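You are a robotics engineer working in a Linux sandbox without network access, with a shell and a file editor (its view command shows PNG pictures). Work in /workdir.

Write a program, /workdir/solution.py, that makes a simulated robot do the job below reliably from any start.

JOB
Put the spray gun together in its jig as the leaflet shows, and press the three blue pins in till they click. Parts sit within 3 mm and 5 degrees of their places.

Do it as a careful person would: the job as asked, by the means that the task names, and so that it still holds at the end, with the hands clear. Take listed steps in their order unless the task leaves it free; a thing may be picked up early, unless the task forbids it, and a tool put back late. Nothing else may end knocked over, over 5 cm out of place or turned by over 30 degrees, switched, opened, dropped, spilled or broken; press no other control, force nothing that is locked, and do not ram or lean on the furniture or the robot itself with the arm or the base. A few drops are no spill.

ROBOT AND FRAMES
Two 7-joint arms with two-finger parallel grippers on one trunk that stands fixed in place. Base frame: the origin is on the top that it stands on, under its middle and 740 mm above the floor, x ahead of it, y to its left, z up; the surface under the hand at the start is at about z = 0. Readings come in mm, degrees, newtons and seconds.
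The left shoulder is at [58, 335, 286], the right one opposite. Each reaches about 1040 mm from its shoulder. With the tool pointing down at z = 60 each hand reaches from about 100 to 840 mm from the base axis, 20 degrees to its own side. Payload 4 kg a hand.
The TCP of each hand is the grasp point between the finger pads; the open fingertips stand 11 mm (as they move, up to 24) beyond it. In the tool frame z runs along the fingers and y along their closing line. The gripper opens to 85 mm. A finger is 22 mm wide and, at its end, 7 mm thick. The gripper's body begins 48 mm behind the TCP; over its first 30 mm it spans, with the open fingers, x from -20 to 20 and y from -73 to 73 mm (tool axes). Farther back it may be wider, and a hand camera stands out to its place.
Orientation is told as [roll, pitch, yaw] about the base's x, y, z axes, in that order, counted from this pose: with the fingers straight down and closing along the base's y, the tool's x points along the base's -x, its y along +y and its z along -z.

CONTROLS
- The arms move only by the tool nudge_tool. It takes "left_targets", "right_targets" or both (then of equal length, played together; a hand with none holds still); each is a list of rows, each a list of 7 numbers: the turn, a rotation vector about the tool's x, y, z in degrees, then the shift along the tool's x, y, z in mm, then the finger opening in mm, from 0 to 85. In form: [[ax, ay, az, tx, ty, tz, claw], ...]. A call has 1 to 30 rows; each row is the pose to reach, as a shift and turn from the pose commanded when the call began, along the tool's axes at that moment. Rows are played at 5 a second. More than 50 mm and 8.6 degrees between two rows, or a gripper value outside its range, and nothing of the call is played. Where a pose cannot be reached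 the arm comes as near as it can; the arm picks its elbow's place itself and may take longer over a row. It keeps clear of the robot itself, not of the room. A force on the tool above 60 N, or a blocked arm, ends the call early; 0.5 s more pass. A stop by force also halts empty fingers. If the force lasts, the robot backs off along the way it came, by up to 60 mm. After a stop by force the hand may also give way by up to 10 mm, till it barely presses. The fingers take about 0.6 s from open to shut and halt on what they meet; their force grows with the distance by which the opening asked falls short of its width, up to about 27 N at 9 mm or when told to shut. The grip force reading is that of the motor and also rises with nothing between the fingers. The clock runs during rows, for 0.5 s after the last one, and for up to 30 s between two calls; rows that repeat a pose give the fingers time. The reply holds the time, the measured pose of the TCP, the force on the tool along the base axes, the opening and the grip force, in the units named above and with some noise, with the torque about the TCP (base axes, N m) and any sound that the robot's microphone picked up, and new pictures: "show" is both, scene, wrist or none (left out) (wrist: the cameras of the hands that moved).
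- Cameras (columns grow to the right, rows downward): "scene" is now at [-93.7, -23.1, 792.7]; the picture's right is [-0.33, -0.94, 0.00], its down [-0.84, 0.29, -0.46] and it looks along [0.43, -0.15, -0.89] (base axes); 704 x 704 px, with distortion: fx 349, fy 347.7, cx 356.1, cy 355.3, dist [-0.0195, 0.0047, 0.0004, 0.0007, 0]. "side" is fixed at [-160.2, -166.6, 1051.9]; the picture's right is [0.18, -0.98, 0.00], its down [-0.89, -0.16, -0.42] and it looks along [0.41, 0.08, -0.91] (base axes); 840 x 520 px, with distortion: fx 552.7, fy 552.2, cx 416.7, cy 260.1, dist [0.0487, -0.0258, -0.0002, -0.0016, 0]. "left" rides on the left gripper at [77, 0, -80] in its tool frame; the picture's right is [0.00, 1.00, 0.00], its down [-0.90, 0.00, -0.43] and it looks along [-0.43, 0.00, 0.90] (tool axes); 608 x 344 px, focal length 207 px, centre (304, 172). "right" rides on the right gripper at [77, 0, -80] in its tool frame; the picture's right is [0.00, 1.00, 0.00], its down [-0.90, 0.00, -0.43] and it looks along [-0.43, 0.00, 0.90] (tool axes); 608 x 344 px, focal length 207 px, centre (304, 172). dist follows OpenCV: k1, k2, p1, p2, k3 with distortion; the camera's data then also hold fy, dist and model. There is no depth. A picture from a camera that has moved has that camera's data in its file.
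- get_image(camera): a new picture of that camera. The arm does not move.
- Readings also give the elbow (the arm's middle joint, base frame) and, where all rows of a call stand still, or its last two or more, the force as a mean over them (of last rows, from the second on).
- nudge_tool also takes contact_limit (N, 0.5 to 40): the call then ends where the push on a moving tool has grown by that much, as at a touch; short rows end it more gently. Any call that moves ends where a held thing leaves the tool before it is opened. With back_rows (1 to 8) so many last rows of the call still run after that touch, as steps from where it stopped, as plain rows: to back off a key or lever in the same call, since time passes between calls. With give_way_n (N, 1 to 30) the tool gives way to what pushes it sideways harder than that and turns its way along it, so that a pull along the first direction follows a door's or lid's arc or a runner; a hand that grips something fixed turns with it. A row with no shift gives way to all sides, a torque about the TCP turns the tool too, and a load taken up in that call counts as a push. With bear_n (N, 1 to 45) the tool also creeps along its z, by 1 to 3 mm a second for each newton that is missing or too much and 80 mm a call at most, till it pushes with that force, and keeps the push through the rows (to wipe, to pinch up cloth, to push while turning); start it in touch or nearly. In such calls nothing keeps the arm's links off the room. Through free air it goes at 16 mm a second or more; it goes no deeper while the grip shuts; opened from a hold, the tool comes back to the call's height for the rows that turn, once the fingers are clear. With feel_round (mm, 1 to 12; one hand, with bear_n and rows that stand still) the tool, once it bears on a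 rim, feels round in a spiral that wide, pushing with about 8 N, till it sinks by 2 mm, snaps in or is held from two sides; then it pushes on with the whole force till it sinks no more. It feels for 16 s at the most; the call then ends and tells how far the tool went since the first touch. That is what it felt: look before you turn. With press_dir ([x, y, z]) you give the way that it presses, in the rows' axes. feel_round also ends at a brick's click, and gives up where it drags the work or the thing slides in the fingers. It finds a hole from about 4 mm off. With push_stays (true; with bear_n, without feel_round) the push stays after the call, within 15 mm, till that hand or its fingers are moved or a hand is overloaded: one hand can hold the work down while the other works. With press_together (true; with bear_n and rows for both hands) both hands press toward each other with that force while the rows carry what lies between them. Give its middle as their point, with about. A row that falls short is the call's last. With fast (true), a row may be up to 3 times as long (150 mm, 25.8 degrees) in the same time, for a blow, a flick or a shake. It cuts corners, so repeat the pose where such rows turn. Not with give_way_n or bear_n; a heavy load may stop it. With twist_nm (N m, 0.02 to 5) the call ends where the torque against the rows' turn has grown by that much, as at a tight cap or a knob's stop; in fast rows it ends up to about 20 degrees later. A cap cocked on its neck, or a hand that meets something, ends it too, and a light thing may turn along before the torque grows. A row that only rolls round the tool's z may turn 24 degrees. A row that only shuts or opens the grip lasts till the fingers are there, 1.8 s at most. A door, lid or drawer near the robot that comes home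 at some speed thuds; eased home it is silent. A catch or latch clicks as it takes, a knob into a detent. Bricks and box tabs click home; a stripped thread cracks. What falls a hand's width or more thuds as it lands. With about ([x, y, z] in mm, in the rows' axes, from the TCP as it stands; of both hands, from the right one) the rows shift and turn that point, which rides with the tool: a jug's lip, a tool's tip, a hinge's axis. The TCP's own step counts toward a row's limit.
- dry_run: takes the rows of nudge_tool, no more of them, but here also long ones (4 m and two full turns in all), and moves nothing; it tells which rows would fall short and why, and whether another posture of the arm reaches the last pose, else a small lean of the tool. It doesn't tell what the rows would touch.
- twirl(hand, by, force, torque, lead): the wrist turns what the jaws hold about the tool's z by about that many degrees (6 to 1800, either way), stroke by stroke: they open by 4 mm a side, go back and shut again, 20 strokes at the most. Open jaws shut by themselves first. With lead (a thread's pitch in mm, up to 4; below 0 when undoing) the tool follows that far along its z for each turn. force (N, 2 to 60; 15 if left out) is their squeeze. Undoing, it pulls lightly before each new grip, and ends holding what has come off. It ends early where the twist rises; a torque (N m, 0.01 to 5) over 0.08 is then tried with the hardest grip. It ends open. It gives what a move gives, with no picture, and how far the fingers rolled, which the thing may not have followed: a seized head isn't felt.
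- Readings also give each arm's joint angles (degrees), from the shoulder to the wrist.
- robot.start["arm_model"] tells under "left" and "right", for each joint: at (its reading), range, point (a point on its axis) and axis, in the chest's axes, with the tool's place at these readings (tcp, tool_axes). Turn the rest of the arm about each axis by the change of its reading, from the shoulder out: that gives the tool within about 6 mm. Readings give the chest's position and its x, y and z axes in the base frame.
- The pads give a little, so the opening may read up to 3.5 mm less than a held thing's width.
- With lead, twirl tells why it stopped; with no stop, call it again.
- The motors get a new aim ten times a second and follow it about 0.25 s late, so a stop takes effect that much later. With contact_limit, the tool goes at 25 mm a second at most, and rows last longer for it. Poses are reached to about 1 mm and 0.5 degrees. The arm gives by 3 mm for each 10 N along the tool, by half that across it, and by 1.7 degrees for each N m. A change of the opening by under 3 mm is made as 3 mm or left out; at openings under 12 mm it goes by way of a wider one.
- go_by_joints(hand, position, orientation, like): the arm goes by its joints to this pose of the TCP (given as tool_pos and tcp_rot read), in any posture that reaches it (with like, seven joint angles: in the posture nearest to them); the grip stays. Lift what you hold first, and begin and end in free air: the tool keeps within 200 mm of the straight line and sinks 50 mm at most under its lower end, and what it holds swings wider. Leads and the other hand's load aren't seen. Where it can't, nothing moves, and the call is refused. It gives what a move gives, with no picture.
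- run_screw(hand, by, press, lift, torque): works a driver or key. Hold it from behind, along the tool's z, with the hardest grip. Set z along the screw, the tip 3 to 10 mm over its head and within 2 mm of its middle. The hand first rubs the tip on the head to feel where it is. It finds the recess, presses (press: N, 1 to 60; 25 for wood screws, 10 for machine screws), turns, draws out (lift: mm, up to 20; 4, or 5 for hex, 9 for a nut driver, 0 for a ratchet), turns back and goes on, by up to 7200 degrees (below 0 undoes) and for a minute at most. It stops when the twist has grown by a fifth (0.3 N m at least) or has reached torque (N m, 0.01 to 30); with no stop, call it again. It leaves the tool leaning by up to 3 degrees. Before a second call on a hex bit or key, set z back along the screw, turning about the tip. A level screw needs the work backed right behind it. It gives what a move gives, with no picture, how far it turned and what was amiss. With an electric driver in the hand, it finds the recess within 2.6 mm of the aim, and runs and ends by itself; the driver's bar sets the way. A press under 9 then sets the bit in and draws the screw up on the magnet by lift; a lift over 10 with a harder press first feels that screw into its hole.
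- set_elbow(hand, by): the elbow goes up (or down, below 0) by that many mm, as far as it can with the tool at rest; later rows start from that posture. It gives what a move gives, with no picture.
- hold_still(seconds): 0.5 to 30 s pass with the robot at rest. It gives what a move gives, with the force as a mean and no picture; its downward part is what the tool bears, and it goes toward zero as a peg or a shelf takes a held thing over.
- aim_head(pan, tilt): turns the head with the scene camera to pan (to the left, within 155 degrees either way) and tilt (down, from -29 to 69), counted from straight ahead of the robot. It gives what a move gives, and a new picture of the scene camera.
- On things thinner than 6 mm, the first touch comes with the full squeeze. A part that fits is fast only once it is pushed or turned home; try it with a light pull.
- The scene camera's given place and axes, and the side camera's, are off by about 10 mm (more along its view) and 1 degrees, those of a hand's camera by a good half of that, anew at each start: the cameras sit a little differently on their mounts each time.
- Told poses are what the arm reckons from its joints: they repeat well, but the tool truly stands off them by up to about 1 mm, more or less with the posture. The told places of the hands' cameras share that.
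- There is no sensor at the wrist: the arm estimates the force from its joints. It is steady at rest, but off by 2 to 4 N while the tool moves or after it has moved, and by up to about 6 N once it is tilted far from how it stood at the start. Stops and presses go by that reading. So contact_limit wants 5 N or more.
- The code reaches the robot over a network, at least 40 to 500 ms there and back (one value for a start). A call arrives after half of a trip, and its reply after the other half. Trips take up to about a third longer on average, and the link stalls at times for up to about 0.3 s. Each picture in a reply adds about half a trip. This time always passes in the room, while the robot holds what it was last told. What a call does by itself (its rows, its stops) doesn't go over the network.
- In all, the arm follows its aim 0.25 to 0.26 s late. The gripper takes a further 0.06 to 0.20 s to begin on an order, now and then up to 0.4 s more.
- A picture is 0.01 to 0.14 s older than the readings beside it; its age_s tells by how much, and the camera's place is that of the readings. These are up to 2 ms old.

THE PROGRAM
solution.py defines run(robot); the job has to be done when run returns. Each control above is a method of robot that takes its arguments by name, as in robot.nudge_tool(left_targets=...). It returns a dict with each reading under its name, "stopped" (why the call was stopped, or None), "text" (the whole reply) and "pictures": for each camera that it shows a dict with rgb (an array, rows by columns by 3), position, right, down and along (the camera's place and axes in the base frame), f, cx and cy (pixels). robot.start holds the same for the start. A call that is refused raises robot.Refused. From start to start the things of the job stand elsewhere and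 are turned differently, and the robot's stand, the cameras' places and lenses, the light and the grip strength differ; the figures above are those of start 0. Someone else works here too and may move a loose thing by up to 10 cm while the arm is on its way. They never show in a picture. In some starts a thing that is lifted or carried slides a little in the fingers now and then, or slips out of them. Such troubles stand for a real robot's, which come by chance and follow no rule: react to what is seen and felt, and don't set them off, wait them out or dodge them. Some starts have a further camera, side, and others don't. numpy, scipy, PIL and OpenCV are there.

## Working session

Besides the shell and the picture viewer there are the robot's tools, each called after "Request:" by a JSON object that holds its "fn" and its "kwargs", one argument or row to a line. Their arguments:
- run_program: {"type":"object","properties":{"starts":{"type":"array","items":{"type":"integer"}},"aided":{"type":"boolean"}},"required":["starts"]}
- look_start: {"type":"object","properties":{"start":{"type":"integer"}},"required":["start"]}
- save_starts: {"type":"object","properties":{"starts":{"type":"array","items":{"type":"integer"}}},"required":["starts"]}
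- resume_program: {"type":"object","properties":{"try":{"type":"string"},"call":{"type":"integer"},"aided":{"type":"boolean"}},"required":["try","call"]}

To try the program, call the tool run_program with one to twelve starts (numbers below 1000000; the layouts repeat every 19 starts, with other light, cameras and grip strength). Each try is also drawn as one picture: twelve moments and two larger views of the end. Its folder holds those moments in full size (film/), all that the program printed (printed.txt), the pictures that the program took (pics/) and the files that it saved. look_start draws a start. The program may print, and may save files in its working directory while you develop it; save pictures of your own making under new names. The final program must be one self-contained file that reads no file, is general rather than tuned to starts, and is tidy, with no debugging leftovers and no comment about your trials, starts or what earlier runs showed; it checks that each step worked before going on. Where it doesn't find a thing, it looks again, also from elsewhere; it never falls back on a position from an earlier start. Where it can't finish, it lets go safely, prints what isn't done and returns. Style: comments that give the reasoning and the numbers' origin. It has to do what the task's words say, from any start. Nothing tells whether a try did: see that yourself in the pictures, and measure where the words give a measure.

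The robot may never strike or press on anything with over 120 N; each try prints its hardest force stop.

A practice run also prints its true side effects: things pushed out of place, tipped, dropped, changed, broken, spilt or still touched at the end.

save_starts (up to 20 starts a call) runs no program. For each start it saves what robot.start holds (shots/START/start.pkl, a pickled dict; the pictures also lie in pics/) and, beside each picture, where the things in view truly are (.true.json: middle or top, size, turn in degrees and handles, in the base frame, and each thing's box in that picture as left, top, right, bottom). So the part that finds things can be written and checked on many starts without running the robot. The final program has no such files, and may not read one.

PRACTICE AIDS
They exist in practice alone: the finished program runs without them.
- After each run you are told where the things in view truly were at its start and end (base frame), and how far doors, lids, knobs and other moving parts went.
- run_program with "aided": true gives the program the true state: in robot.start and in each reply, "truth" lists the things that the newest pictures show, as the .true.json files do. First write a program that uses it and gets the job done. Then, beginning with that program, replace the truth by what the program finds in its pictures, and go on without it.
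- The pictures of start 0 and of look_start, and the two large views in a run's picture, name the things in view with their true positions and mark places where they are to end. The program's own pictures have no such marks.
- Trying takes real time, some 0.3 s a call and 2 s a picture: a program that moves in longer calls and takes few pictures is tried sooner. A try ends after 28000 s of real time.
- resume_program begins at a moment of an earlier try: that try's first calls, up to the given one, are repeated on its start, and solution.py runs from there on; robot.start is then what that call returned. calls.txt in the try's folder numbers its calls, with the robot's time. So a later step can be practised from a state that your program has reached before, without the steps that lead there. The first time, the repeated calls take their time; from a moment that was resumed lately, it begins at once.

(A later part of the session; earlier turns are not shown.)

```bash
cd /workdir; cat src/g_grips.py src/h_station.py
```

```text
# ----------------------------------------------------------------------------
# How each part is held, and where it goes.
# ----------------------------------------------------------------------------


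@dataclasses.dataclass(eq=False)
class Grip:
    pose: np.ndarray  # the tool's, in the part's frame
    width: float  # of the part between the pads
    opening: float  # with which the fingers come down
    cost: float
    rest: int = 0  # in which of its rests the part is put down from this grip

    def tool(self, pose):
        """Where the tool goes for a part at this pose: with both fingertips equally high."""
        tool = pose @ self.pose
        turn = -np.degrees(np.arcsin(tool[2, 1])) * unit(np.cross(tool[:3, 1], UP))
        return about(carry(tool, tip_beyond(self.width) * UP), 0, turn) @ tool

    def suits(self, pose):
        """Whether the hand then comes from above, closes about level and stays off the bench."""
        across, closing, along, height = (pose @ self.pose)[2]
        return (abs(closing) < 0.35 and along < -0.3
                and height + tip_beyond(self.width) * along - 11 * abs(across) > -1.5)


@dataclasses.dataclass(eq=False)
class Part:
    name: str
    shape: Shape
    edges: list  # the shapes that are fitted to pictures
    rests: list  # the poses in which it lies on the level z = 0, the usual one first
    grips: list  # these leave the fingers room in the shell
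    ferry: list  # with these the part can only be moved to another spot on the bench
    places: list  # in the jig's frame; more than one where the part is round
    engage: float  # how far above its place it first meets something
    play: float  # how far it may be off to the side and still go down
    snag: float = 2.8  # how far short of its place it may stop: what can hold it up is higher
    drop: float = 0.0  # how far above its place it is let go
    passing: list = ()  # grips of the toppled part, from which the other hand takes it over

    def stands(self, pose):
        """Whether it is a round part, whose axis is x, on its end."""
        return len(self.places) > 1 and abs(pose[2, 0]) > 0.7

    def lying_at(self, spot, rest=0):
        return shifted(self.rests[rest], (spot - carry(self.rests[rest], self.shape.middle)) * [1, 1, 0])


def pinches(x, y, headings, low, width, leans=(0,), cost=0.0, room=7):
    """Grips with the fingertips' middle at (x, y) and their lowest corner at z = low.

    The camera is toward the heading; the fingers come down with room mm to spare each side.
    """
    back = frame((0, 0, -tip_beyond(width)))
    return [Grip(tool_pose((x, y, low + 11 * abs(np.sin(np.radians(lean)))), heading, lean) @ back,
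                 width, width + 2 * room, cost + abs(lean) / 8)
            for heading in headings for lean in leans]


def nips(x, headings, low, width, leans, cost=0.0, room=7):
    """Leaning grips of a round thing that lies along x, with the pads' lower corners alone.

    The stretch of its axis that these corners cover has its middle at x.
    """
    grips = []
    for heading, lean in itertools.product(headings, leans):
        angle = np.radians(abs(lean))
        ahead = (11 * np.cos(angle) + low / np.tan(2 * angle)) * np.sign(lean) * np.cos(np.radians(heading))
        grips += pinches(x + ahead, 0, [heading], low, width, [lean], cost, room)
    return grips


def lying(height):
    return flat(0, 0, 0, height)


def on_end(height):
    """With x upward."""
    return frame((0, 0, height), (0, -90, 0))


def toppled(shape, heading=None):
    """On the side that faces this heading, with its top toward -x; or else upside down."""
    pose = (frame(turn=(180, 0, 0)) if heading is None
            else frame(turn=(0, -90, 0)) @ flat(0, 0, 180 - heading))
    return shifted(pose, -carry(pose, shape.corners)[:, 2].min() * UP)


def regrasped(grips, pose, rest=0):
    """Grips that were laid out round the part at this pose, in the part's own frame."""
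    return [dataclasses.replace(grip, pose=inverse(pose) @ grip.pose, rest=rest) for grip in grips]


def tumbling(rest):
    """Grips across the ends of the catch on this side, for a quarter turn about the pads.

    Taken by its top it can be stood up; taken by its bottom, brought down from its back.
    The ends are round, with their axes 4 mm up, and the catch is 19 mm thick.  Where there
    is no room for that, it is first taken out by its faces.
    """
    across = carry(CATCH_RESTS[rest], CATCH.corners)[:, 1]
    pose, width = shifted(CATCH_RESTS[rest], (0, -(across.min() + across.max()) / 2, -4.2)), np.ptp(across)
    faces = [grip for y, low in itertools.product((0, 9, -9), (-2, 3))
             for grip in pinches(-9.5, y, [90, 270], low, 19, WIDE[:3], 16 + abs(y) / 3 + low / 2, room=5)]
    return (regrasped(nips(-14.5, [0], -3, width, [60]) + nips(-16.5, [180], -3, width, [-30]), pose)
            + regrasped(nips(-4.5, [180], -3, width, [60]) + faces, pose, rest))


def offering(rest):
    """Grips at either end of the toppled trigger, with the camera turned away from its middle."""
    pose, grips = TRIGGER_RESTS[rest], []
    width = 12 if abs(pose[2, 2]) > 0.5 else 19
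    for place, outward in (((-0.3, -100, 9.5), -1), ((-2.2, -21, 9.5), 1)):
        heading = yaw_of(pose @ flat(0, 0, 90 * outward))
        grips += pinches(*carry(pose, place)[:2], [heading], 3, width, (0, 20, -20))
    return regrasped(grips, pose, rest)


WIDE = (0, 15, -15, 30, -30)
# A part that has fallen may lie on any side of its hull.
CATCH_RESTS = [lying(0)] + [toppled(CATCH, heading) for heading in (15.7, 155.5, 259.5, None)]
TRIGGER_RESTS = [lying(0)] + [toppled(TRIGGER, heading) for heading in (0.1, 182.3, None)]
CATCH_PART = Part(
    "safety catch", CATCH, [CATCH], CATCH_RESTS,
    pinches(-3.55, 20.2, [-80], 10.5, 9, (0, 10, -10), room=5),
    pinches(-3.7, 21, [-80, 100], 5, 9, WIDE, room=5) + pinches(-2.1, 11.7, [10, 190], 4, 38, WIDE, 2, room=5)
    + tumbling(1) + tumbling(2) + tumbling(3),
    [flat(*CATCH_POST, 0, FLOOR)], engage=TOP - FLOOR, play=0.7)
TRIGGER_PART = Part(
    "trigger", TRIGGER, [TRIGGER], TRIGGER_RESTS,
    pinches(-3.2, -30, [84], 4, 12, (0, 15, -15), room=6)
    + pinches(-3.5, -50, [92.3], 4, 12, (0, 15, -15), 2, room=6),
    [grip for x, y, heading, width in ((0, 4, 90, 17), (-2.7, -25, 84, 12), (-3.5, -52, 92.3, 12),
                                       (-2.6, -70, 92.3, 12), (0.9, -105, 97.4, 12))
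     for grip in pinches(x, y, [heading, heading + 180], 4, width, WIDE, abs(y + 52) / 20, room=5)],
    [flat(*TRIGGER_POST, 0, FLOOR)], engage=TOP - FLOOR, play=0.7, snag=3.5,
    passing=offering(1) + offering(2) + offering(3))
SPRING_PART = Part(
    "spring", SPRING, [SPRING], [lying(5.5), on_end(12.5)],
    pinches(0, 0, [0, 180], -2.3, 11, room=4),
    pinches(0, 0, [0, 180], -2.3, 11, room=4) + nips(0, [0, 180], -2.8, 11, WIDE[1:], room=4)
    + pinches(0, 0, [90, 270], -3, 25, WIDE, 6, room=5)
    + nips(7.5, [0], -3.5, 11, [-30], 8),  # the last one lays it down if it stands on end
    [flat(-19.8, 55, yaw, RIM) for yaw in (0, 180)], engage=15, play=0.9, drop=0.8)
VALVE_PART = Part(
    "valve", VALVE, [BRASS], [lying(9.5)],
    pinches(5.1, -44.5, [99.8], -3, 12, room=4),
    pinches(5.1, -44.5, [99.8, -80.2], -7, 12, WIDE) + pinches(9.5, -70, [99.8, -80.2], -7, 12, WIDE, 5),
    [flat(39, 67.3, 0, RIM)], engage=12, play=0.7, drop=0.5)
COVER_PART = Part(
    "cover", COVER, [COVER, LABEL], [lying(0)],
    pinches(53.6, 7.5, [101.8], 2.5, 44.2, (0, 12, -12), room=6),
    pinches(53.6, 7.5, [101.8, -78.2], 2, 44.2, WIDE) + pinches(-5, 59.3, [0, 180], 2, 62, WIDE, 1),
    [flat(0, 0, 0, RIM)], engage=TOP - RIM, play=0.7, snag=2.0)
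# A pin is taken by its head from behind, so that a quarter turn about the pads stands it up
# with its shaft free.  It is let go with its tip 10 mm under the cover's top.
PIN_PARTS = [Part(
    f"pin {number}", PIN, [PIN], [lying(5.75), on_end(0)],
    [dataclasses.replace(grip, cost=cost) for grip, cost in zip(nips(2, [0], -4.5, 11.5, (60, 52)), (0, 2))],
    pinches(4.5, 0, [0, 180], -4, 11.5) + nips(4.5, [0, 180], -4.5, 11.5, WIDE[1:])
    + pinches(13.4, 0, [90, 270], -4, 26.8, (0, 15, -15), 4, room=5) + nips(24, [0], -4.5, 4.8, [-30], 15),
    [flat(*hole, yaw, TOP + 26.8 - 10) @ frame(turn=(0, 90, 0)) for yaw in range(0, 360, 20)],
    engage=10, play=1.3) for number, hole in enumerate(PIN_HOLES, 1)]
PARTS = [CATCH_PART, TRIGGER_PART, SPRING_PART, VALVE_PART, COVER_PART] + PIN_PARTS


# ----------------------------------------------------------------------------
# The workplace: looking, and what is known of it.
# ----------------------------------------------------------------------------

JIG = Shape([box((-107, 107), (-103, 103), (0, TOP))])
HEAD_AIMS = [(0, 60), (-40, 55), (40, 55), (0, 35)]  # pan, tilt


class Station:
    """The robot, the last reply from it, and what its cameras have shown."""

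    def __init__(self, robot):
        self.robot, self.reply = robot, robot.start
        self.gains = {name: colour_gains(robot.start["pictures"][name])
                      for name in ("scene", "left", "right")}
        self.arms = [Arm(self, "right"), Arm(self, "left")]
        self.bench = Bench()
        self.scene_mount = np.eye(4)
        self.plate = None  # the pose of the jig's plate, which is bolted down
        self.jig = None  # that of the gun's frame on it, as the last picture showed it
        self.fitted = {}  # part: its pose in the jig's frame, for the parts that are in place
        self.slabs = {}  # shape: pose, of the wide low things that are known
        self.overviews = []  # pictures of much of the bench, the newest first
        self.heights = None
        self.parked = set()

    @property
    def case(self):
        return GUN if COVER_PART in self.fitted else SHELL

    def call(self, control, **arguments):
        """Give an order.  A reply leaves out the readings that can't have changed."""
        try:
            self.reply = {**self.reply, "heard": None, **getattr(self.robot, control)(**arguments)}
        except self.robot.Refused as why:
            raise Refusal(f"{control} was refused: {why}") from None
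        return self.reply

    def room(self, arm, passing=False):
        """The obstacles for this arm; the other one counts unless it is yet to be parked.

        A passing hand keeps above the whole jig, and above a loose part wherever that may lie.
        """
        if self.heights is None:
            self.heights = self.bench.heights(self.jig, [*self.slabs.items(), (PLATE, self.jig)])
        heights = np.maximum(self.heights, LOOSE * passing)
        for shape, place in ([(shape, np.eye(4)) for shape in ([JIG] if passing else RELIEF)]
                             + [(part.shape, place) for part, place in self.fitted.items()]):
            heights = np.maximum(heights, PLAN.mask(shape, self.jig @ place) * np.float32(shape.top(place)))
        balls = [other.chain.column if other is arm or self.parked == {arm} else other.chain.body(other.joints)
                 for other in self.arms]
        return Room(heights, np.vstack([KEEP_OFF, *balls]))

    def jig_distance(self, spot):
        """How far outside the jig's plate the spot is."""
        return (np.abs(carry(inverse(self.jig), spot)[:2]) - PLATE.corners.max(0)[:2]).max()

    def take_in(self, view, **how):
        self.bench.take_in(view, **how)
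        self.heights = None

    def note_slab(self, shape, pose):
        self.slabs[shape], self.heights = pose, None

    def view(self, arm=None):
        """A new picture from the arm's camera or else the head's, with the robot masked."""
        name = arm.side if arm else "scene"
        picture = self.call("get_image", camera=name)["pictures"][name]
        # A hand camera's place is reckoned from the tool's, since it is the tool that is aimed.
        pose = (told_pose(picture) @ self.scene_mount if not arm
                else arm.pose @ LENS @ (np.eye(4) if arm.mount is None else arm.mount))
        view = View(picture, pose, self.gains[name])
        balls = np.vstack([STAND] + [other.chain.body(other.joints)[:None if other is not arm else 20]
                                     for other in self.arms])
        view.hidden = view.mask(balls_shape(balls + [0, 0, 0, 5]), np.eye(4))
        if arm:
            view.hidden |= view.mask(fingers(arm.gap), arm.pose, 2)
        return view

    def view_from(self, arm, pose):
        """A picture with the tool in this pose, and the fingers out of the way."""
        arm.travel(pose)
        if arm.opening < 85:
            arm.set_fingers(85)
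        return self.view(arm)

    def overview(self, aim=None):
        if aim:
            self.call("aim_head", pan=aim[0], tilt=aim[1])
        view = self.view()
        self.take_in(view)
        self.overviews.insert(0, view)
        return view

    def survey(self):
        """Find the jig with the head's camera, and map the bench."""
        for least in (0.48, 0.41):
            if any(self.search_jig(self.overview(aim), least) for aim in HEAD_AIMS):
                return
            for arm in self.arms:  # they may hide it: swing them 30 degrees out, over the leaflets
                high, shoulder = shifted(arm.pose, (340 - arm.pose[2, 3]) * UP), arm.chain.shoulder
                bearing = np.angle(complex(*(high[:3, 3] - shoulder)[:2]), deg=True)
                aside = about(shoulder, 0, (np.copysign(30, shoulder[1]) - bearing) * UP) @ high
                arm.nudge((high, 85, 40), (aside, 85, 40))
        raise Mishap("the jig isn't to be seen")

    def search_jig(self, view, least, wanted=lambda spot: True):
        """Look for the dark shell on its white plate; tells whether it scored well enough."""
        for score, pose in search(view, SHELL, np.eye(4), "white", wanted)[:1]:
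            if score > least:
                x, _, _ = fit([(view, SHELL, lambda x: pose @ flat(*x), view.hidden)],
                              (8, 8, 4), (14, 10, 7, 4, 2.5, 2))
                self.jig = pose @ flat(*x)
                return True
        return False

    def see_jig(self, view, hidden=0):
        """Correct the jig's pose by a close picture, so that the arm's own error drops out.

        That error, up to 1 mm, shifts the plate and the shell alike; the shell has another
        1 mm of play.  The plate is fitted first, so that the search for the shell's edges
        can be short: a shadow's edge may lie close by.
        """
        hidden = view.hidden | hidden
        for part, place in self.fitted.items():
            if part is not COVER_PART:
                hidden |= view.mask(part.shape, self.jig @ place, 4)
        plate, covered = self.plate, hidden | view.mask(self.case, self.plate, 2)
        targets = [(view, PLATE, lambda x: plate @ flat(*x[:4]), covered),
                   (view, self.case, lambda x: plate @ flat(*x[:4]) @ flat(*x[4:]), hidden)]
        sigma = (1.5, 1.5, 0.7, 0.7, 0.5, 0.5, 0.3, 0.5)  # x, y, yaw and z of each
        plate = plate @ flat(*fit(targets[:1], sigma[:4], (4, 2.5, 2))[0])
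        x, counts, shares = fit(targets, sigma, (2.5, 2, 1.5))
        if np.dot(counts, shares) > max(60, sum(counts) / 2):
            self.jig = plate @ flat(*x[:4]) @ flat(*x[4:7])

    def park(self, arm):
        """Put the hand high up on its own side, as far out as the room allows."""
        room, outward = self.room(arm), np.sign(arm.chain.shoulder[1])
        options = []
        for bearing, turn in itertools.product(range(-20, 80, 10), (180, 90, -90)):
            spot = carry(flat(*arm.chain.shoulder[:2], outward * bearing), (330, 0, 340))
            pose = tool_pose(spot, outward * bearing + turn)
            options.append((arm.cost(pose, room, arm.skin()) - bearing / 25
                            + apart(pose, arm.pose)[1] / 200, pose))
        arm.travel(min(options, key=lambda option: option[0])[1])
        self.parked.add(arm)

    def use(self, arm):
        """Clear the other arm away, and see that this one's camera is measured."""
        for other in self.arms:
            if other is not arm and other not in self.parked:
                self.park(other)
                if arm.mount is None:
                    self.overview()  # of what that arm has hidden so far
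        self.parked.discard(arm)
        if arm.mount is None:
            self.calibrate(arm)
            self.overview()  # of what this one has hidden

    def lookout(self, arm, spot, distance, room, unlike=(), aside=0):
        """The (cost, pose) from which the arm best looks at the spot, unlike some earlier poses.

        The spot is to show aside mm to the right of the picture's middle.
        """
        options = []
        for yaw, lean, far in itertools.product(range(0, 360, 30), range(-20, 60, 15), (1, 1.35)):
            pose = tool_pose((0, 0, 0), yaw, lean)
            lens = pose @ LENS
            sight = spot - np.outer(np.linspace(70 / distance, far, 12),
                                    lens[:3, :3] @ (aside, 0, distance))
            pose = shifted(pose, sight[-1] - lens[:3, 3])
            alike = sum(max(100 - apart(pose, other)[1], 0) / 12 for other in unlike)
            cost = (abs(lean - 25) / 12 + 5 * (far - 1) + apart(pose, arm.pose)[1] / 120 + alike
                    + 2 * room.rub(sight))
            options.append((cost, pose))
        best = (np.inf, None)
        for cost, pose in sorted(options, key=lambda option: option[0]):
            if cost > best[0]:
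                break
            cost += arm.cost(pose, room, hand_points(85))
            if cost < best[0]:
                best = (cost, pose)
        return best

    def look(self, arm, spot, distance, **how):
        """A picture of the spot from about this distance."""
        _, pose = self.lookout(arm, spot, distance, self.room(arm, passing=True), **how)
        if pose is None:
            raise Mishap("the hand can't get to look there")
        return self.view_from(arm, pose)

    def calibrate(self, arm):
        """Measure how the hand's camera sits on its mount, from four looks at the jig.

        Only one mount makes the jig stand still while the hand turns, tilts and shifts over it.
        """
        told, poses, views = self.jig, [], []
        first = self.plate is None
        for distance, aside in ((260, 0), (200, 90), (190, -90), (200, 0)):
            views.append(self.look(arm, self.jig[:3, 3], distance, unlike=poses, aside=aside))
            poses.append(arm.pose)
            if first and len(views) == 1:
                self.search_jig(views[0], 0.4, lambda spot: self.jig_distance(spot) < 0)
        jig = shifted(self.jig, -self.jig[2, 3] * UP)

        def place(k, shape):
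            # The unknowns: the mount, the plate, the shell's play on the plate, and the
            # arm's own error in each posture.
            def moved(x):
                error = x[12 + 6 * k:18 + 6 * k]
                true = views[k].pose @ frame(x[:3], x[3:6]) @ frame(error[:3], error[3:])
                return (views[k].pose @ inverse(true) @ jig @ flat(*x[6:9])
                        @ flat(*(shape is not PLATE) * x[9:12]))
            return moved

        x, counts, shares = fit([(view, shape, place(k, shape), view.hidden)
                                 for k, view in enumerate(views) for shape in (self.case, PLATE)],
                                [6] * 3 + [0.7] * 3 + [8, 8, 1.5] + [1, 1, 0.5]
                                + ([0.4] * 3 + [0.08] * 3) * 4, (16, 12, 9, 6, 4, 2.5, 2, 2))
        if np.average(shares, weights=counts) < 0.5:
            raise Mishap("the camera can't be measured against the jig")
        arm.mount, self.plate = frame(x[:3], x[3:6]), jig @ flat(*x[6:9])
        self.jig = self.plate @ flat(*x[9:12])
        if first:
            # The head's camera is off by as much as it misplaced the jig.
            seen_from = self.overviews[0].pose
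            self.scene_mount = inverse(seen_from) @ shifted(seen_from, (self.jig - told)[:3, 3])
            self.bench = Bench()
            for view in self.overviews:
                view.pose = view.pose @ self.scene_mount
                self.take_in(view)
        for view in views:
            view.pose = view.pose @ arm.mount
            self.take_in(view, radius=1.3 * view.eye[2])
        self.overviews += views
```

```bash
cd /workdir; cat src/a_head.py src/c_parts.py src/d_body.py src/e_room.py
```

```text
import collections
import contextlib
import dataclasses
import functools
import itertools

import cv2
import numpy as np
from scipy import ndimage, optimize
from scipy.spatial.distance import cdist
from scipy.spatial.transform import Rotation

# ----------------------------------------------------------------------------
# Frames.  A pose is a 4 x 4 matrix; lengths are mm and angles degrees.
# ----------------------------------------------------------------------------

UP = np.array([0.0, 0.0, 1.0])
DOWN = np.diag([-1.0, 1.0, -1.0, 1.0])  # the tool at roll, pitch, yaw = 0


def frame(shift=(0, 0, 0), turn=(0, 0, 0)):
    """The pose with this shift and this rotation vector."""
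    pose = np.eye(4)
    pose[:3, :3] = cv2.Rodrigues(np.radians(np.array(turn, float)))[0]
    pose[:3, 3] = shift
    return pose


def flat(x, y, yaw=0.0, z=0.0):
    """A level pose."""
    return frame((x, y, z), (0, 0, yaw))


def inverse(pose):
    back = np.eye(4)
    back[:3, :3] = pose[:3, :3].T
    back[:3, 3] = -pose[:3, :3].T @ pose[:3, 3]
    return back


def carry(pose, points):
    """Points of the pose's frame, in the outer frame."""
    return np.asarray(points, float) @ pose[:3, :3].T + pose[:3, 3]


def shifted(pose, by):
    """The pose moved along the outer frame's axes."""
    return frame(by) @ pose


def about(point, shift, turn):
    """The motion that turns about the point and then shifts."""
    return frame(np.add(point, shift), turn) @ frame(np.negative(point))


def turn_of(pose):
    return Rotation.from_matrix(pose[:3, :3]).as_rotvec(degrees=True)


def yaw_of(pose):
    return float(np.degrees(np.arctan2(pose[1, 0], pose[0, 0])))


def apart(a, b):
    """The distance and the angle between two poses."""
    step = inverse(a) @ b
    return float(np.linalg.norm(step[:3, 3])), float(np.linalg.norm(turn_of(step)))


def unit(v):
    return v / np.maximum(np.linalg.norm(v, axis=-1, keepdims=True), 1e-9)




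# ----------------------------------------------------------------------------
# The kit.  Sizes are measured from hand-camera pictures of the parts.  Each part's
# frame is parallel to the gun's when it is in place: the muzzle points along -x,
# the grip hangs along -y, z = 0 is the bench and the origin the jig's middle.
# ----------------------------------------------------------------------------


class Shape:
    """A union of convex pieces, each given by its corners, and of flat faces.

    colour names its class of pixels; rgb @ tint falls by least_step or more at its edge.
    """

    def __init__(self, pieces, colour=None, tint=None, least_step=8, faces=()):
        self.pieces, self.faces = pieces, faces
        self.colour, self.least_step = colour, least_step
        self.tint = None if tint is None else np.float32(tint)
        self.corners = np.vstack(pieces)
        self.middle = (self.corners.min(0) + self.corners.max(0)) / 2
        self.size = np.ptp(self.corners, axis=0).max()

    def top(self, pose):
        return carry(pose, self.corners)[:, 2].max()

    def area(self):
        """Seen from above, in square mm."""
        above = Camera(frame((0, 0, 1e4), (180, 0, 0)), 1e4, 250, np.array([500, 500]))
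        return float(above.mask(self, np.eye(4)).sum())


def lift(xy, z):
    return np.c_[xy, np.full(len(xy), z)]


def circle(x, y, radius):
    angles = np.arange(20) * np.pi / 10
    return np.c_[x + radius * np.cos(angles), y + radius * np.sin(angles)]


def bar(a, b, radius, z0, z1):
    """An upright bar with round ends at a and b."""
    rim = np.vstack([circle(*a, radius), circle(*b, radius)])
    return np.vstack([lift(rim, z0), lift(rim, z1)])


def box(xs, ys, zs):
    return np.array([(x, y, z) for x in xs for y in ys for z in zs], float)


def rod(x, y, heading, profile):
    """A level turned piece from (x, y, 0) on; profile holds (distance, radius)."""
    rings = [np.c_[np.full(20, along), circle(0, 0, radius)] for along, radius in profile]
    return carry(flat(x, y, heading), np.vstack(rings))


def slab(polygons, profile, *look):
    """A plate with windows; profile holds (inset of the edge, z)."""
    def inset(corners, by):
        normals = unit(np.roll(corners, -1, 0) - corners)[:, ::-1] * [-1, 1]
        mitre = normals + np.roll(normals, 1, 0)
        return corners + by * mitre / (mitre * normals).sum(1)[:, None]

    faces = [[lift(inset(p, by), z) for p in polygons] for by, z in profile]
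    walls = [np.array([face[j][i] for face in faces for i in (k - 1, k)])
             for j, p in enumerate(polygons) for k in range(len(p))]
    return Shape(walls, *look, faces=faces)


OUTLINE = np.array([(-92.9, 89.0), (-92.5, 47.5), (-62.6, 45.1), (-51.9, 32.2), (-34.2, -67.1),
                    (-15.6, -91.5), (51.9, -91.5), (95.1, -82.3), (71.4, 30.4), (75.0, 75.1),
                    (59.0, 91.2)])
WINDOW = np.array([(-39.2, 28.3), (26.8, 28.3), (46.5, -67.6), (-22.2, -67.6)])
POCKET = np.array([(-33.2, 48.7), (-8.3, 48.7), (-8.3, 61.5), (-33.2, 61.5)])  # 14.5 high
CATCH_POST, TRIGGER_POST = (35.2, -79.0), (1.2, 42.4)
PIN_HOLES = [(-72.9, 58.1), (63.2, 63.3), (79.1, -67.0)]
FLOOR, RIM, TOP = 10.0, 20.0, 34.0  # the shell's floor and rim; the tops of posts and cover

PLATE = Shape([box((-106.7, 106.7), (-102.7, 102.7), (0, 6))], "white", (1, 0, 0), 20)
SHELL = slab([OUTLINE, WINDOW], [(1, 6), (0, 7), (0, RIM)], "dark", (-1, -1, -1), 60)
GUN = slab([OUTLINE, WINDOW], [(1, 6), (0, 7), (0, 33), (1, TOP)], "dark", (-1, -1, -1), 60)
# The shell as the fingers meet it: its floor; the pocket; its walls, bosses, ribs and trigger
# guard; and its posts.
RELIEF = [slab([OUTLINE, WINDOW], [(0, FLOOR)]),
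          Shape([bar((-34, y), (-10, y), 1, 0, 17) for y in (48, 62)]),
          Shape(SHELL.pieces + [bar(hole, hole, 5, 0, RIM) for hole in PIN_HOLES]
                + [bar((x, a), (x, b), 1, 0, RIM) for x, a, b in ((-34, 48, 62), (21, 60, 68), (53, 55, 80))]
                + [bar((-45, 26), (-28, -66), 5, 0, RIM)]),
          Shape([bar(post, post, 2.5, 0, TOP) for post in (CATCH_POST, TRIGGER_POST)])]
COVER = slab([OUTLINE, WINDOW], [(0, 0), (0, 13), (1, 14)], "dark", (0.8, -2, 0.8), 10)
LABEL = Shape([box((-50.4, 20.4), (64.0, 80.6), (14,))], "white", (1, 1, 1), 60)
CATCH = Shape([bar((0, 0), (0, 0), 7.1, 0, 19), bar((0, 0), (-4.6, 26), 4.5, 0.5, 18.5),
               bar((0, 0), (-17, 0), 4, 0.5, 18.5)], "yellow", (1, 0, -1), 20)
BLADE = [(0, 14), (0, 0), (-4, -37.5), (-2.2, -81.4), (2.7, -119.2)]
TRIGGER = Shape([bar((0, 0), (0, 0), 8.5, 0, 19)]
                + [bar(a, b, 6, 0, 19) for a, b in zip(BLADE, BLADE[1:])], "red", (1, -1, 0), 20)
# The valve's origin is the middle of its brass block, a pin's the top of its head.
TUBES = [(-137.9, 8.5, 180.0), (25.8, -164.35, -80.2)]
NOZZLES = [rod(*end, profile) for end in TUBES for profile in
           ([(0, 8.4), (1, 9.35), (7.4, 9.35), (8.4, 8.4)], [(8.4, 7.1), (18.4, 7.1), (19.4, 6.1)])]
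PIPES = Shape([rod(*end, [(-length, 6), (0, 6)]) for end, length in zip(TUBES, (125, 152))])
VALVE = Shape([box((-13.5, 13.5), (-14.7, 14.7), (-9.4, 9.4))] + NOZZLES + PIPES.pieces, "metal")
# Steel and the sides of the block mirror what is round them; these edges are the clean ones.
BRASS = Shape([box((-13.5, 13.5), (-14.7, 14.7), (9.4,))] + NOZZLES, "yellow", (1, 0, -1), 20)
PIN = Shape([rod(0, 0, 0, [(0, 4.35), (1.4, 5.75), (9, 5.75)]),
             rod(0, 0, 0, [(5, 2.4), (25, 2.4), (26.8, 1.2)])], "blue", (-1, 0, 1), 15)
STUB = Shape([PIN.pieces[0], rod(0, 0, 0, [(5, 2.4), (18, 2.4)])], "blue")  # what shows over a hole
BLOCK = Shape([box((-54.75, 54.75), (-37.75, 37.75), (0, 20))], "wood", (1, -0.75, 0), 12)
SPRING = Shape([rod(0, 0, 0, [(-11.5, 4.8), (11.5, 4.8)])], "coil")  # as it shows; it is 25 x 11


# ----------------------------------------------------------------------------
# The robot's body: the gripper's shape, and the arm's kinematics.
# ----------------------------------------------------------------------------

LENS = frame((77, 0, -80), (0, -25.5, 0)) @ flat(0, 0, 90)  # the hand camera, as it is told
# Balls (x, y, z, radius) round the stand's foot, its bracket and its pole, which leans back.
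STAND = np.array([(0, 0, 20, 45), (35, 0, 75, 34)]
                 + [(-0.25 * z, 0, 70 + z, 26) for z in range(0, 560, 25)], float)
# The robot keeps its links about 25 mm off the pole, and finds no way round behind it.
KEEP_OFF = np.vstack([STAND + np.outer(6 + STAND[:, 2] / 25, (0, 0, 0, 1)),
                      [(-200, 0, z, 100) for z in range(60, 480, 95)]])


def tip_beyond(opening):
    """How far the fingertips stand beyond the TCP: from 11 mm open to 24 mm shut."""
    return 24 - 13 * (max(opening, 0) / 85) ** 2.3


def fingers(opening):
    """The pads (22 x 7 x 37.5 mm) and the links behind them, in the tool frame."""
    half, tip = max(opening, 0) / 2, tip_beyond(opening)
    pieces = []
    for side in (1, -1):
        pieces.append(box((-11, 11), side * (half + np.array([0, 7])), (tip - 37.5, tip)))
        pieces.append(box((-10, 10), side * (half + np.array([3, 12])), (tip - 37.5, tip - 9)))
        pieces.append(np.vstack([
            box((-14, 14), side * (half + np.array([0, 15])), (tip - 37.5,)),
            box((-20, 20), side * np.array([0, min(half + 52, 73)]), (-78,)),
            box((-20, 20), side * np.array([half / 2, min(half + 45, 73)]), (-48,))]))
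    return Shape(pieces)


@functools.lru_cache
def hand_points(opening):
    """Points on the skin of the fingers, the gripper's body and the camera, in the tool frame."""
    def cage(xs, ys, zs, step):
        axes = [np.linspace(a, b, int(abs(b - a) / step) + 2) for a, b in (xs, ys, zs)]
        return box(*axes)

    half, tip = opening / 2, tip_beyond(opening)
    points = [cage((45, 95), (-50, 50), (-110, -70), 22), cage((-32, 32), (-32, 32), (-85, -85), 22)]
    for side in (1, -1):
        points.append(cage((-11, 11), side * (half + np.array([0, 7])), (tip, tip), 4))
        points.append(cage((-11, 11), side * (half + np.array([0, 7])), (tip - 30, tip - 10), 12))
        points.append(cage((-14, 14), [side * (half + 15)] * 2, [tip - 37.5] * 2, 15))
        points.append(cage((-20, 20), (0, side * min(half + 48, 73)), (-78, -48), 31))
    return np.unique(np.vstack(points), axis=0)


# The open hand, with the way that its fingertips take as they close.
SWEEP = np.vstack([hand_points(85)] + [hand_points(k)[hand_points(k)[:, 2] > 15][::2] for k in (60, 35)])


def balls_shape(balls):
    """Rows of (x, y, z, radius) as a Shape."""
    rays = box(*[(-1, 0, 1)] * 3)
    return Shape([ball[:3] + ball[3] * unit(rays) for ball in balls])


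class Chain:
    """An arm as a ball joint, an elbow and a ball joint; good to about 10 mm.

    Its seven joints turn about z, y, z, y, z, y, z; the signs are those of arm_model's axes.
    """

    SIGNS = {"left": [-1, 1, 1, 1, 1, 1, 1], "right": [1, 1, -1, 1, -1, 1, -1]}
    SWIVELS = np.radians(np.arange(-80, 81, 10))  # of the elbow, from its highest place

    def __init__(self, start, side):
        model = start["arm_model"][side]
        points = np.array(model["point"] + [model["tcp"]]) + start["chest position"]
        self.shoulder = np.array([*points[0, :2], points[1, 2]])
        self.links = np.linalg.norm(np.diff(points[1::2], axis=0), axis=1)
        self.low, self.high = np.array(model["range"]).T
        self.signs = np.array(self.SIGNS[side])
        self.column = np.array([(*self.shoulder[:2], z, 52) for z in range(20, 300, 45)])

    def forward(self, joints):
        """For rows of joint angles: the tool's poses, and balls round the moving links."""
        angles = np.atleast_2d(joints) * self.signs
        upper = Rotation.from_euler("ZYZ", angles[:, :3], degrees=True)
        lower = upper * Rotation.from_euler("Y", angles[:, 3:4], degrees=True)
        hand = lower * Rotation.from_euler("ZYZ", angles[:, 4:] + [0, 0, 180], degrees=True)
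        at, balls = np.tile(self.shoulder, (len(angles), 1)), []
        # Balls stand so far along each link; the last 110 mm are the gripper's.
        for link, length, spots, radius in zip(
                (upper, lower, hand), self.links,
                (np.arange(0, 1, 0.125), np.arange(0, 1, 0.15), np.arange(0, 0.65, 0.16)),
                (52, 48, 42)):
            step = link.apply(UP) * length
            balls += [np.c_[at + share * step, np.full(len(at), radius)] for share in spots]
            at = at + step
        poses = np.tile(np.eye(4), (len(at), 1, 1))
        poses[:, :3, :3], poses[:, :3, 3] = hand.as_matrix(), at
        return poses, np.stack(balls, 1)

    def postures(self, pose):
        """The joint angles that give this pose, for each swivel; none if it is too far."""
        upper, lower, hand = self.links
        span = pose[:3, 3] - hand * pose[:3, 2] - self.shoulder
        length = np.linalg.norm(span)
        bend = (length ** 2 - upper ** 2 - lower ** 2) / (2 * upper * lower)
        if abs(bend) >= 1:
            return np.zeros((0, 7))
        along = span / length
        above = unit(UP - along * along[2])
        foot = (upper ** 2 - lower ** 2 + length ** 2) / (2 * length)
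        elbows = foot * along + np.sqrt(upper ** 2 - foot ** 2) * (
            np.outer(np.cos(self.SWIVELS), above)
            + np.outer(np.sin(self.SWIVELS), np.cross(along, above)))
        hinge = unit(np.cross(elbows, span))
        first, second = (np.stack([np.cross(hinge, z), hinge, z], 2)
                         for z in (unit(elbows), unit(span - elbows)))

        def euler(m):
            return [np.arctan2(m[:, 1, 2], m[:, 0, 2]), np.arccos(np.clip(m[:, 2, 2], -1, 1)),
                    np.arctan2(m[:, 2, 1], -m[:, 2, 0])]

        wrist = second.transpose(0, 2, 1) @ (pose[:3, :3] * [-1, -1, 1])
        angles = [*euler(first), np.full(len(elbows), np.arccos(bend)), *euler(wrist)]
        return np.degrees(angles).T * self.signs

    def body(self, joints):
        """Balls round the whole arm, with its gripper and camera."""
        (pose,), (balls,) = self.forward(joints)
        hand = np.array([(0, 35, -60, 45), (0, -35, -60, 45), (0, 35, -10, 35), (0, -35, -10, 35),
                         (65, 25, -95, 40), (65, -25, -95, 40)], float)
        return np.vstack([self.column, balls, np.c_[carry(pose, hand[:, :3]), hand[:, 3]]])


# ----------------------------------------------------------------------------
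# What is in the way: a map of the bench, and heights over it.
# ----------------------------------------------------------------------------

LOOSE = 22.0  # no loose part is higher; one may have been put anywhere
CASTING = 60.0  # the height of the pump's manifold, which belongs to another job
PUMP = 110.0  # that of the pump with its studs
CELL = 2.0
CORNER = np.array([-220.0, -860.0])  # the map spans both arms' reach
GRID = box(np.arange(CORNER[0], 1100, CELL), np.arange(CORNER[1], 860, CELL), (0,))
GRID = GRID.reshape(660, 860, 3)
# A camera so far up that its pixels are the map's cells.
PLAN = Camera(frame((0, 0, 1e5), 180 * unit([1, 1, 0])), 1e5 / CELL, -CORNER[::-1] / CELL,
              np.array(GRID.shape[1::-1]))


def cells(points, size=CELL):
    """The map's rows and columns under these points."""
    index = np.round((np.asarray(points)[..., :2] - CORNER) / size).astype(int)
    last = np.array(GRID.shape[:2]) * CELL // size - 1
    return tuple(np.moveaxis(np.clip(index, 0, last.astype(int)), -1, 0))


def distance_to(chosen):
    return CELL * cv2.distanceTransform(np.uint8(~chosen), cv2.DIST_L2, 5)


class Bench:
    """Which cells have been seen, which were green when last seen, and which ever were.

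    A picture also shows as taken the cells that lie behind a thing.  So only cells that
    were never green can hold something tall; on the others a loose part may lie.
    """

    def __init__(self):
        self.seen, self.bare, self.low = np.zeros((3, *GRID.shape[:2]), bool)

    def take_in(self, view, radius=np.inf, without=None):
        """Enter a picture, within radius of its camera; without masks a thing to leave out."""
        green = view.colours["bench"]
        if without is not None:
            green = np.maximum(green, without)
        near = np.linalg.norm(GRID[..., :2] - view.eye[:2], axis=2) < radius
        window = np.ix_(near.any(1), near.any(0))
        pixels, seen = view.seen(GRID[window])
        bare = cv2.medianBlur(np.uint8(sample(green, pixels) > 0.5), 3) > 0
        # The robot's mask is rough: what isn't green just beside it may be the robot too.
        seen &= near[window] & (bare | (sample(cv2.dilate(view.hidden, np.ones((41, 41))), pixels) == 0))
        self.bare[window] = np.where(seen, bare, self.bare[window])
        self.low[window] |= seen & bare
        self.seen[window] |= seen

    def heights(self, jig, slabs):
        """The greatest likely height of each cell; slabs holds (shape, pose) of known things.

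        A thing is taken to be as high as a loose part at its edge, and to rise from there
        by 2.1 in 1, as a leaflet on its stand does, to a little above the leaflet's 265 mm.
        What is over 100 mm wide rises from its front edge alone: a leaflet's sides are
        sheer.  What is narrower, but wider than a loose part's 34 mm, is a casting with
        sheer sides and lugs.  Cells never seen take after the nearest seen one, or hold
        the pump, unless the robot's stand hides them.  A wall may stand where the bench
        ends, or else just behind the leaflets' stands.
        """
        known = np.any([PLAN.mask(shape, pose, 12) for shape, pose in slabs], 0)
        low = known | (morph(self.low, cv2.MORPH_OPEN, 7) > 0)  # a print has green specks
        inward = distance_to(low)
        tall = distance_to(morph(self.seen & ~self.low & ~low, cv2.MORPH_OPEN, 5) > 0) < inward
        wide = cv2.morphologyEx(np.uint8(tall), cv2.MORPH_OPEN, np.ones((51, 51)))
        run, depth = wide.copy(), np.zeros_like(inward)
        for step in range(4, 128, 4):
            shift = np.c_[np.eye(2), step / CELL * jig[1::-1, 1]]
            run &= cv2.warpAffine(wide, shift, wide.shape[::-1], flags=cv2.INTER_NEAREST)
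            depth += 4 * run
        taken = self.seen & ~self.bare
        heights = np.where(tall, np.minimum(LOOSE + 2.1 * np.maximum(inward, depth), 280), LOOSE * taken)
        heights = np.where(self.bare, tall * cv2.dilate(heights * ~self.bare, np.ones((9, 9))), heights)
        bulky = (morph(taken & ~known, cv2.MORPH_OPEN, 17) > 0) & (distance_to(wide > 0) > 60)
        heights = np.maximum(heights, CASTING * (distance_to(taken & (distance_to(bulky) < 40)) < 6))
        unseen = (distance_to(self.seen | known) > 12) & (np.linalg.norm(GRID, axis=2) > 130)
        heights = np.maximum(heights, PUMP * unseen)
        for shape, pose in slabs:
            heights[PLAN.mask(shape, pose) > 0] = shape.top(pose)
        across, behind = np.moveaxis((GRID[..., :2] - jig[:2, 3]) @ jig[:2, :2], -1, 0)
        heights[behind > min(np.quantile(behind[low & (abs(across) < 700)], 0.995), 360)] = 2000
        return np.float32(heights)


class Room:
    """Heights over the bench, and balls round the parts of the robot that stand still."""

    def __init__(self, heights, balls):
        self.balls = balls
        self.close = cv2.dilate(heights, np.ones((3, 3)))
        self.wide = cv2.dilate(heights, np.ones((13, 13)))
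        self.wide[self.wide > 0] += 8
        # The lowest place for the middle of a link 55 mm in radius, on a 10 mm grid.
        square = 55.0 ** 2 - ((10 * np.mgrid[-5:6, -5:6]) ** 2).sum(0)
        self.under_links = ndimage.grey_dilation(
            self.close[::5, ::5], footprint=square > 0, structure=np.sqrt(np.abs(square)))

    def off_robot(self, points):
        gaps = cdist(points[..., :3].reshape(-1, 3), self.balls[:, :3]) - self.balls[:, 3]
        return gaps.min(1).reshape(points.shape[:-1])

    def rub(self, points):
        """About the number of points inside things, plus a little for those near them.

        A loose part may be brushed aside; points that meet anything higher count fivefold.
        """
        where, z, off = cells(points), points[..., 2], self.off_robot(points)
        inside, near = ((np.clip(np.maximum(heights[where] - z, margin - off), 0, 6)
                         * np.where(z > 30, 5, 1)).sum(-1) / 6
                        for heights, margin in ((self.close, 4), (self.wide, 16)))
        return inside + 0.01 * near

    def headroom(self, balls):
        """The least clearance in each row of balls."""
        return np.minimum(balls[..., 2] - self.under_links[cells(balls, 10)],
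                          self.off_robot(balls) - balls[..., 3] - 8).min(-1)
```

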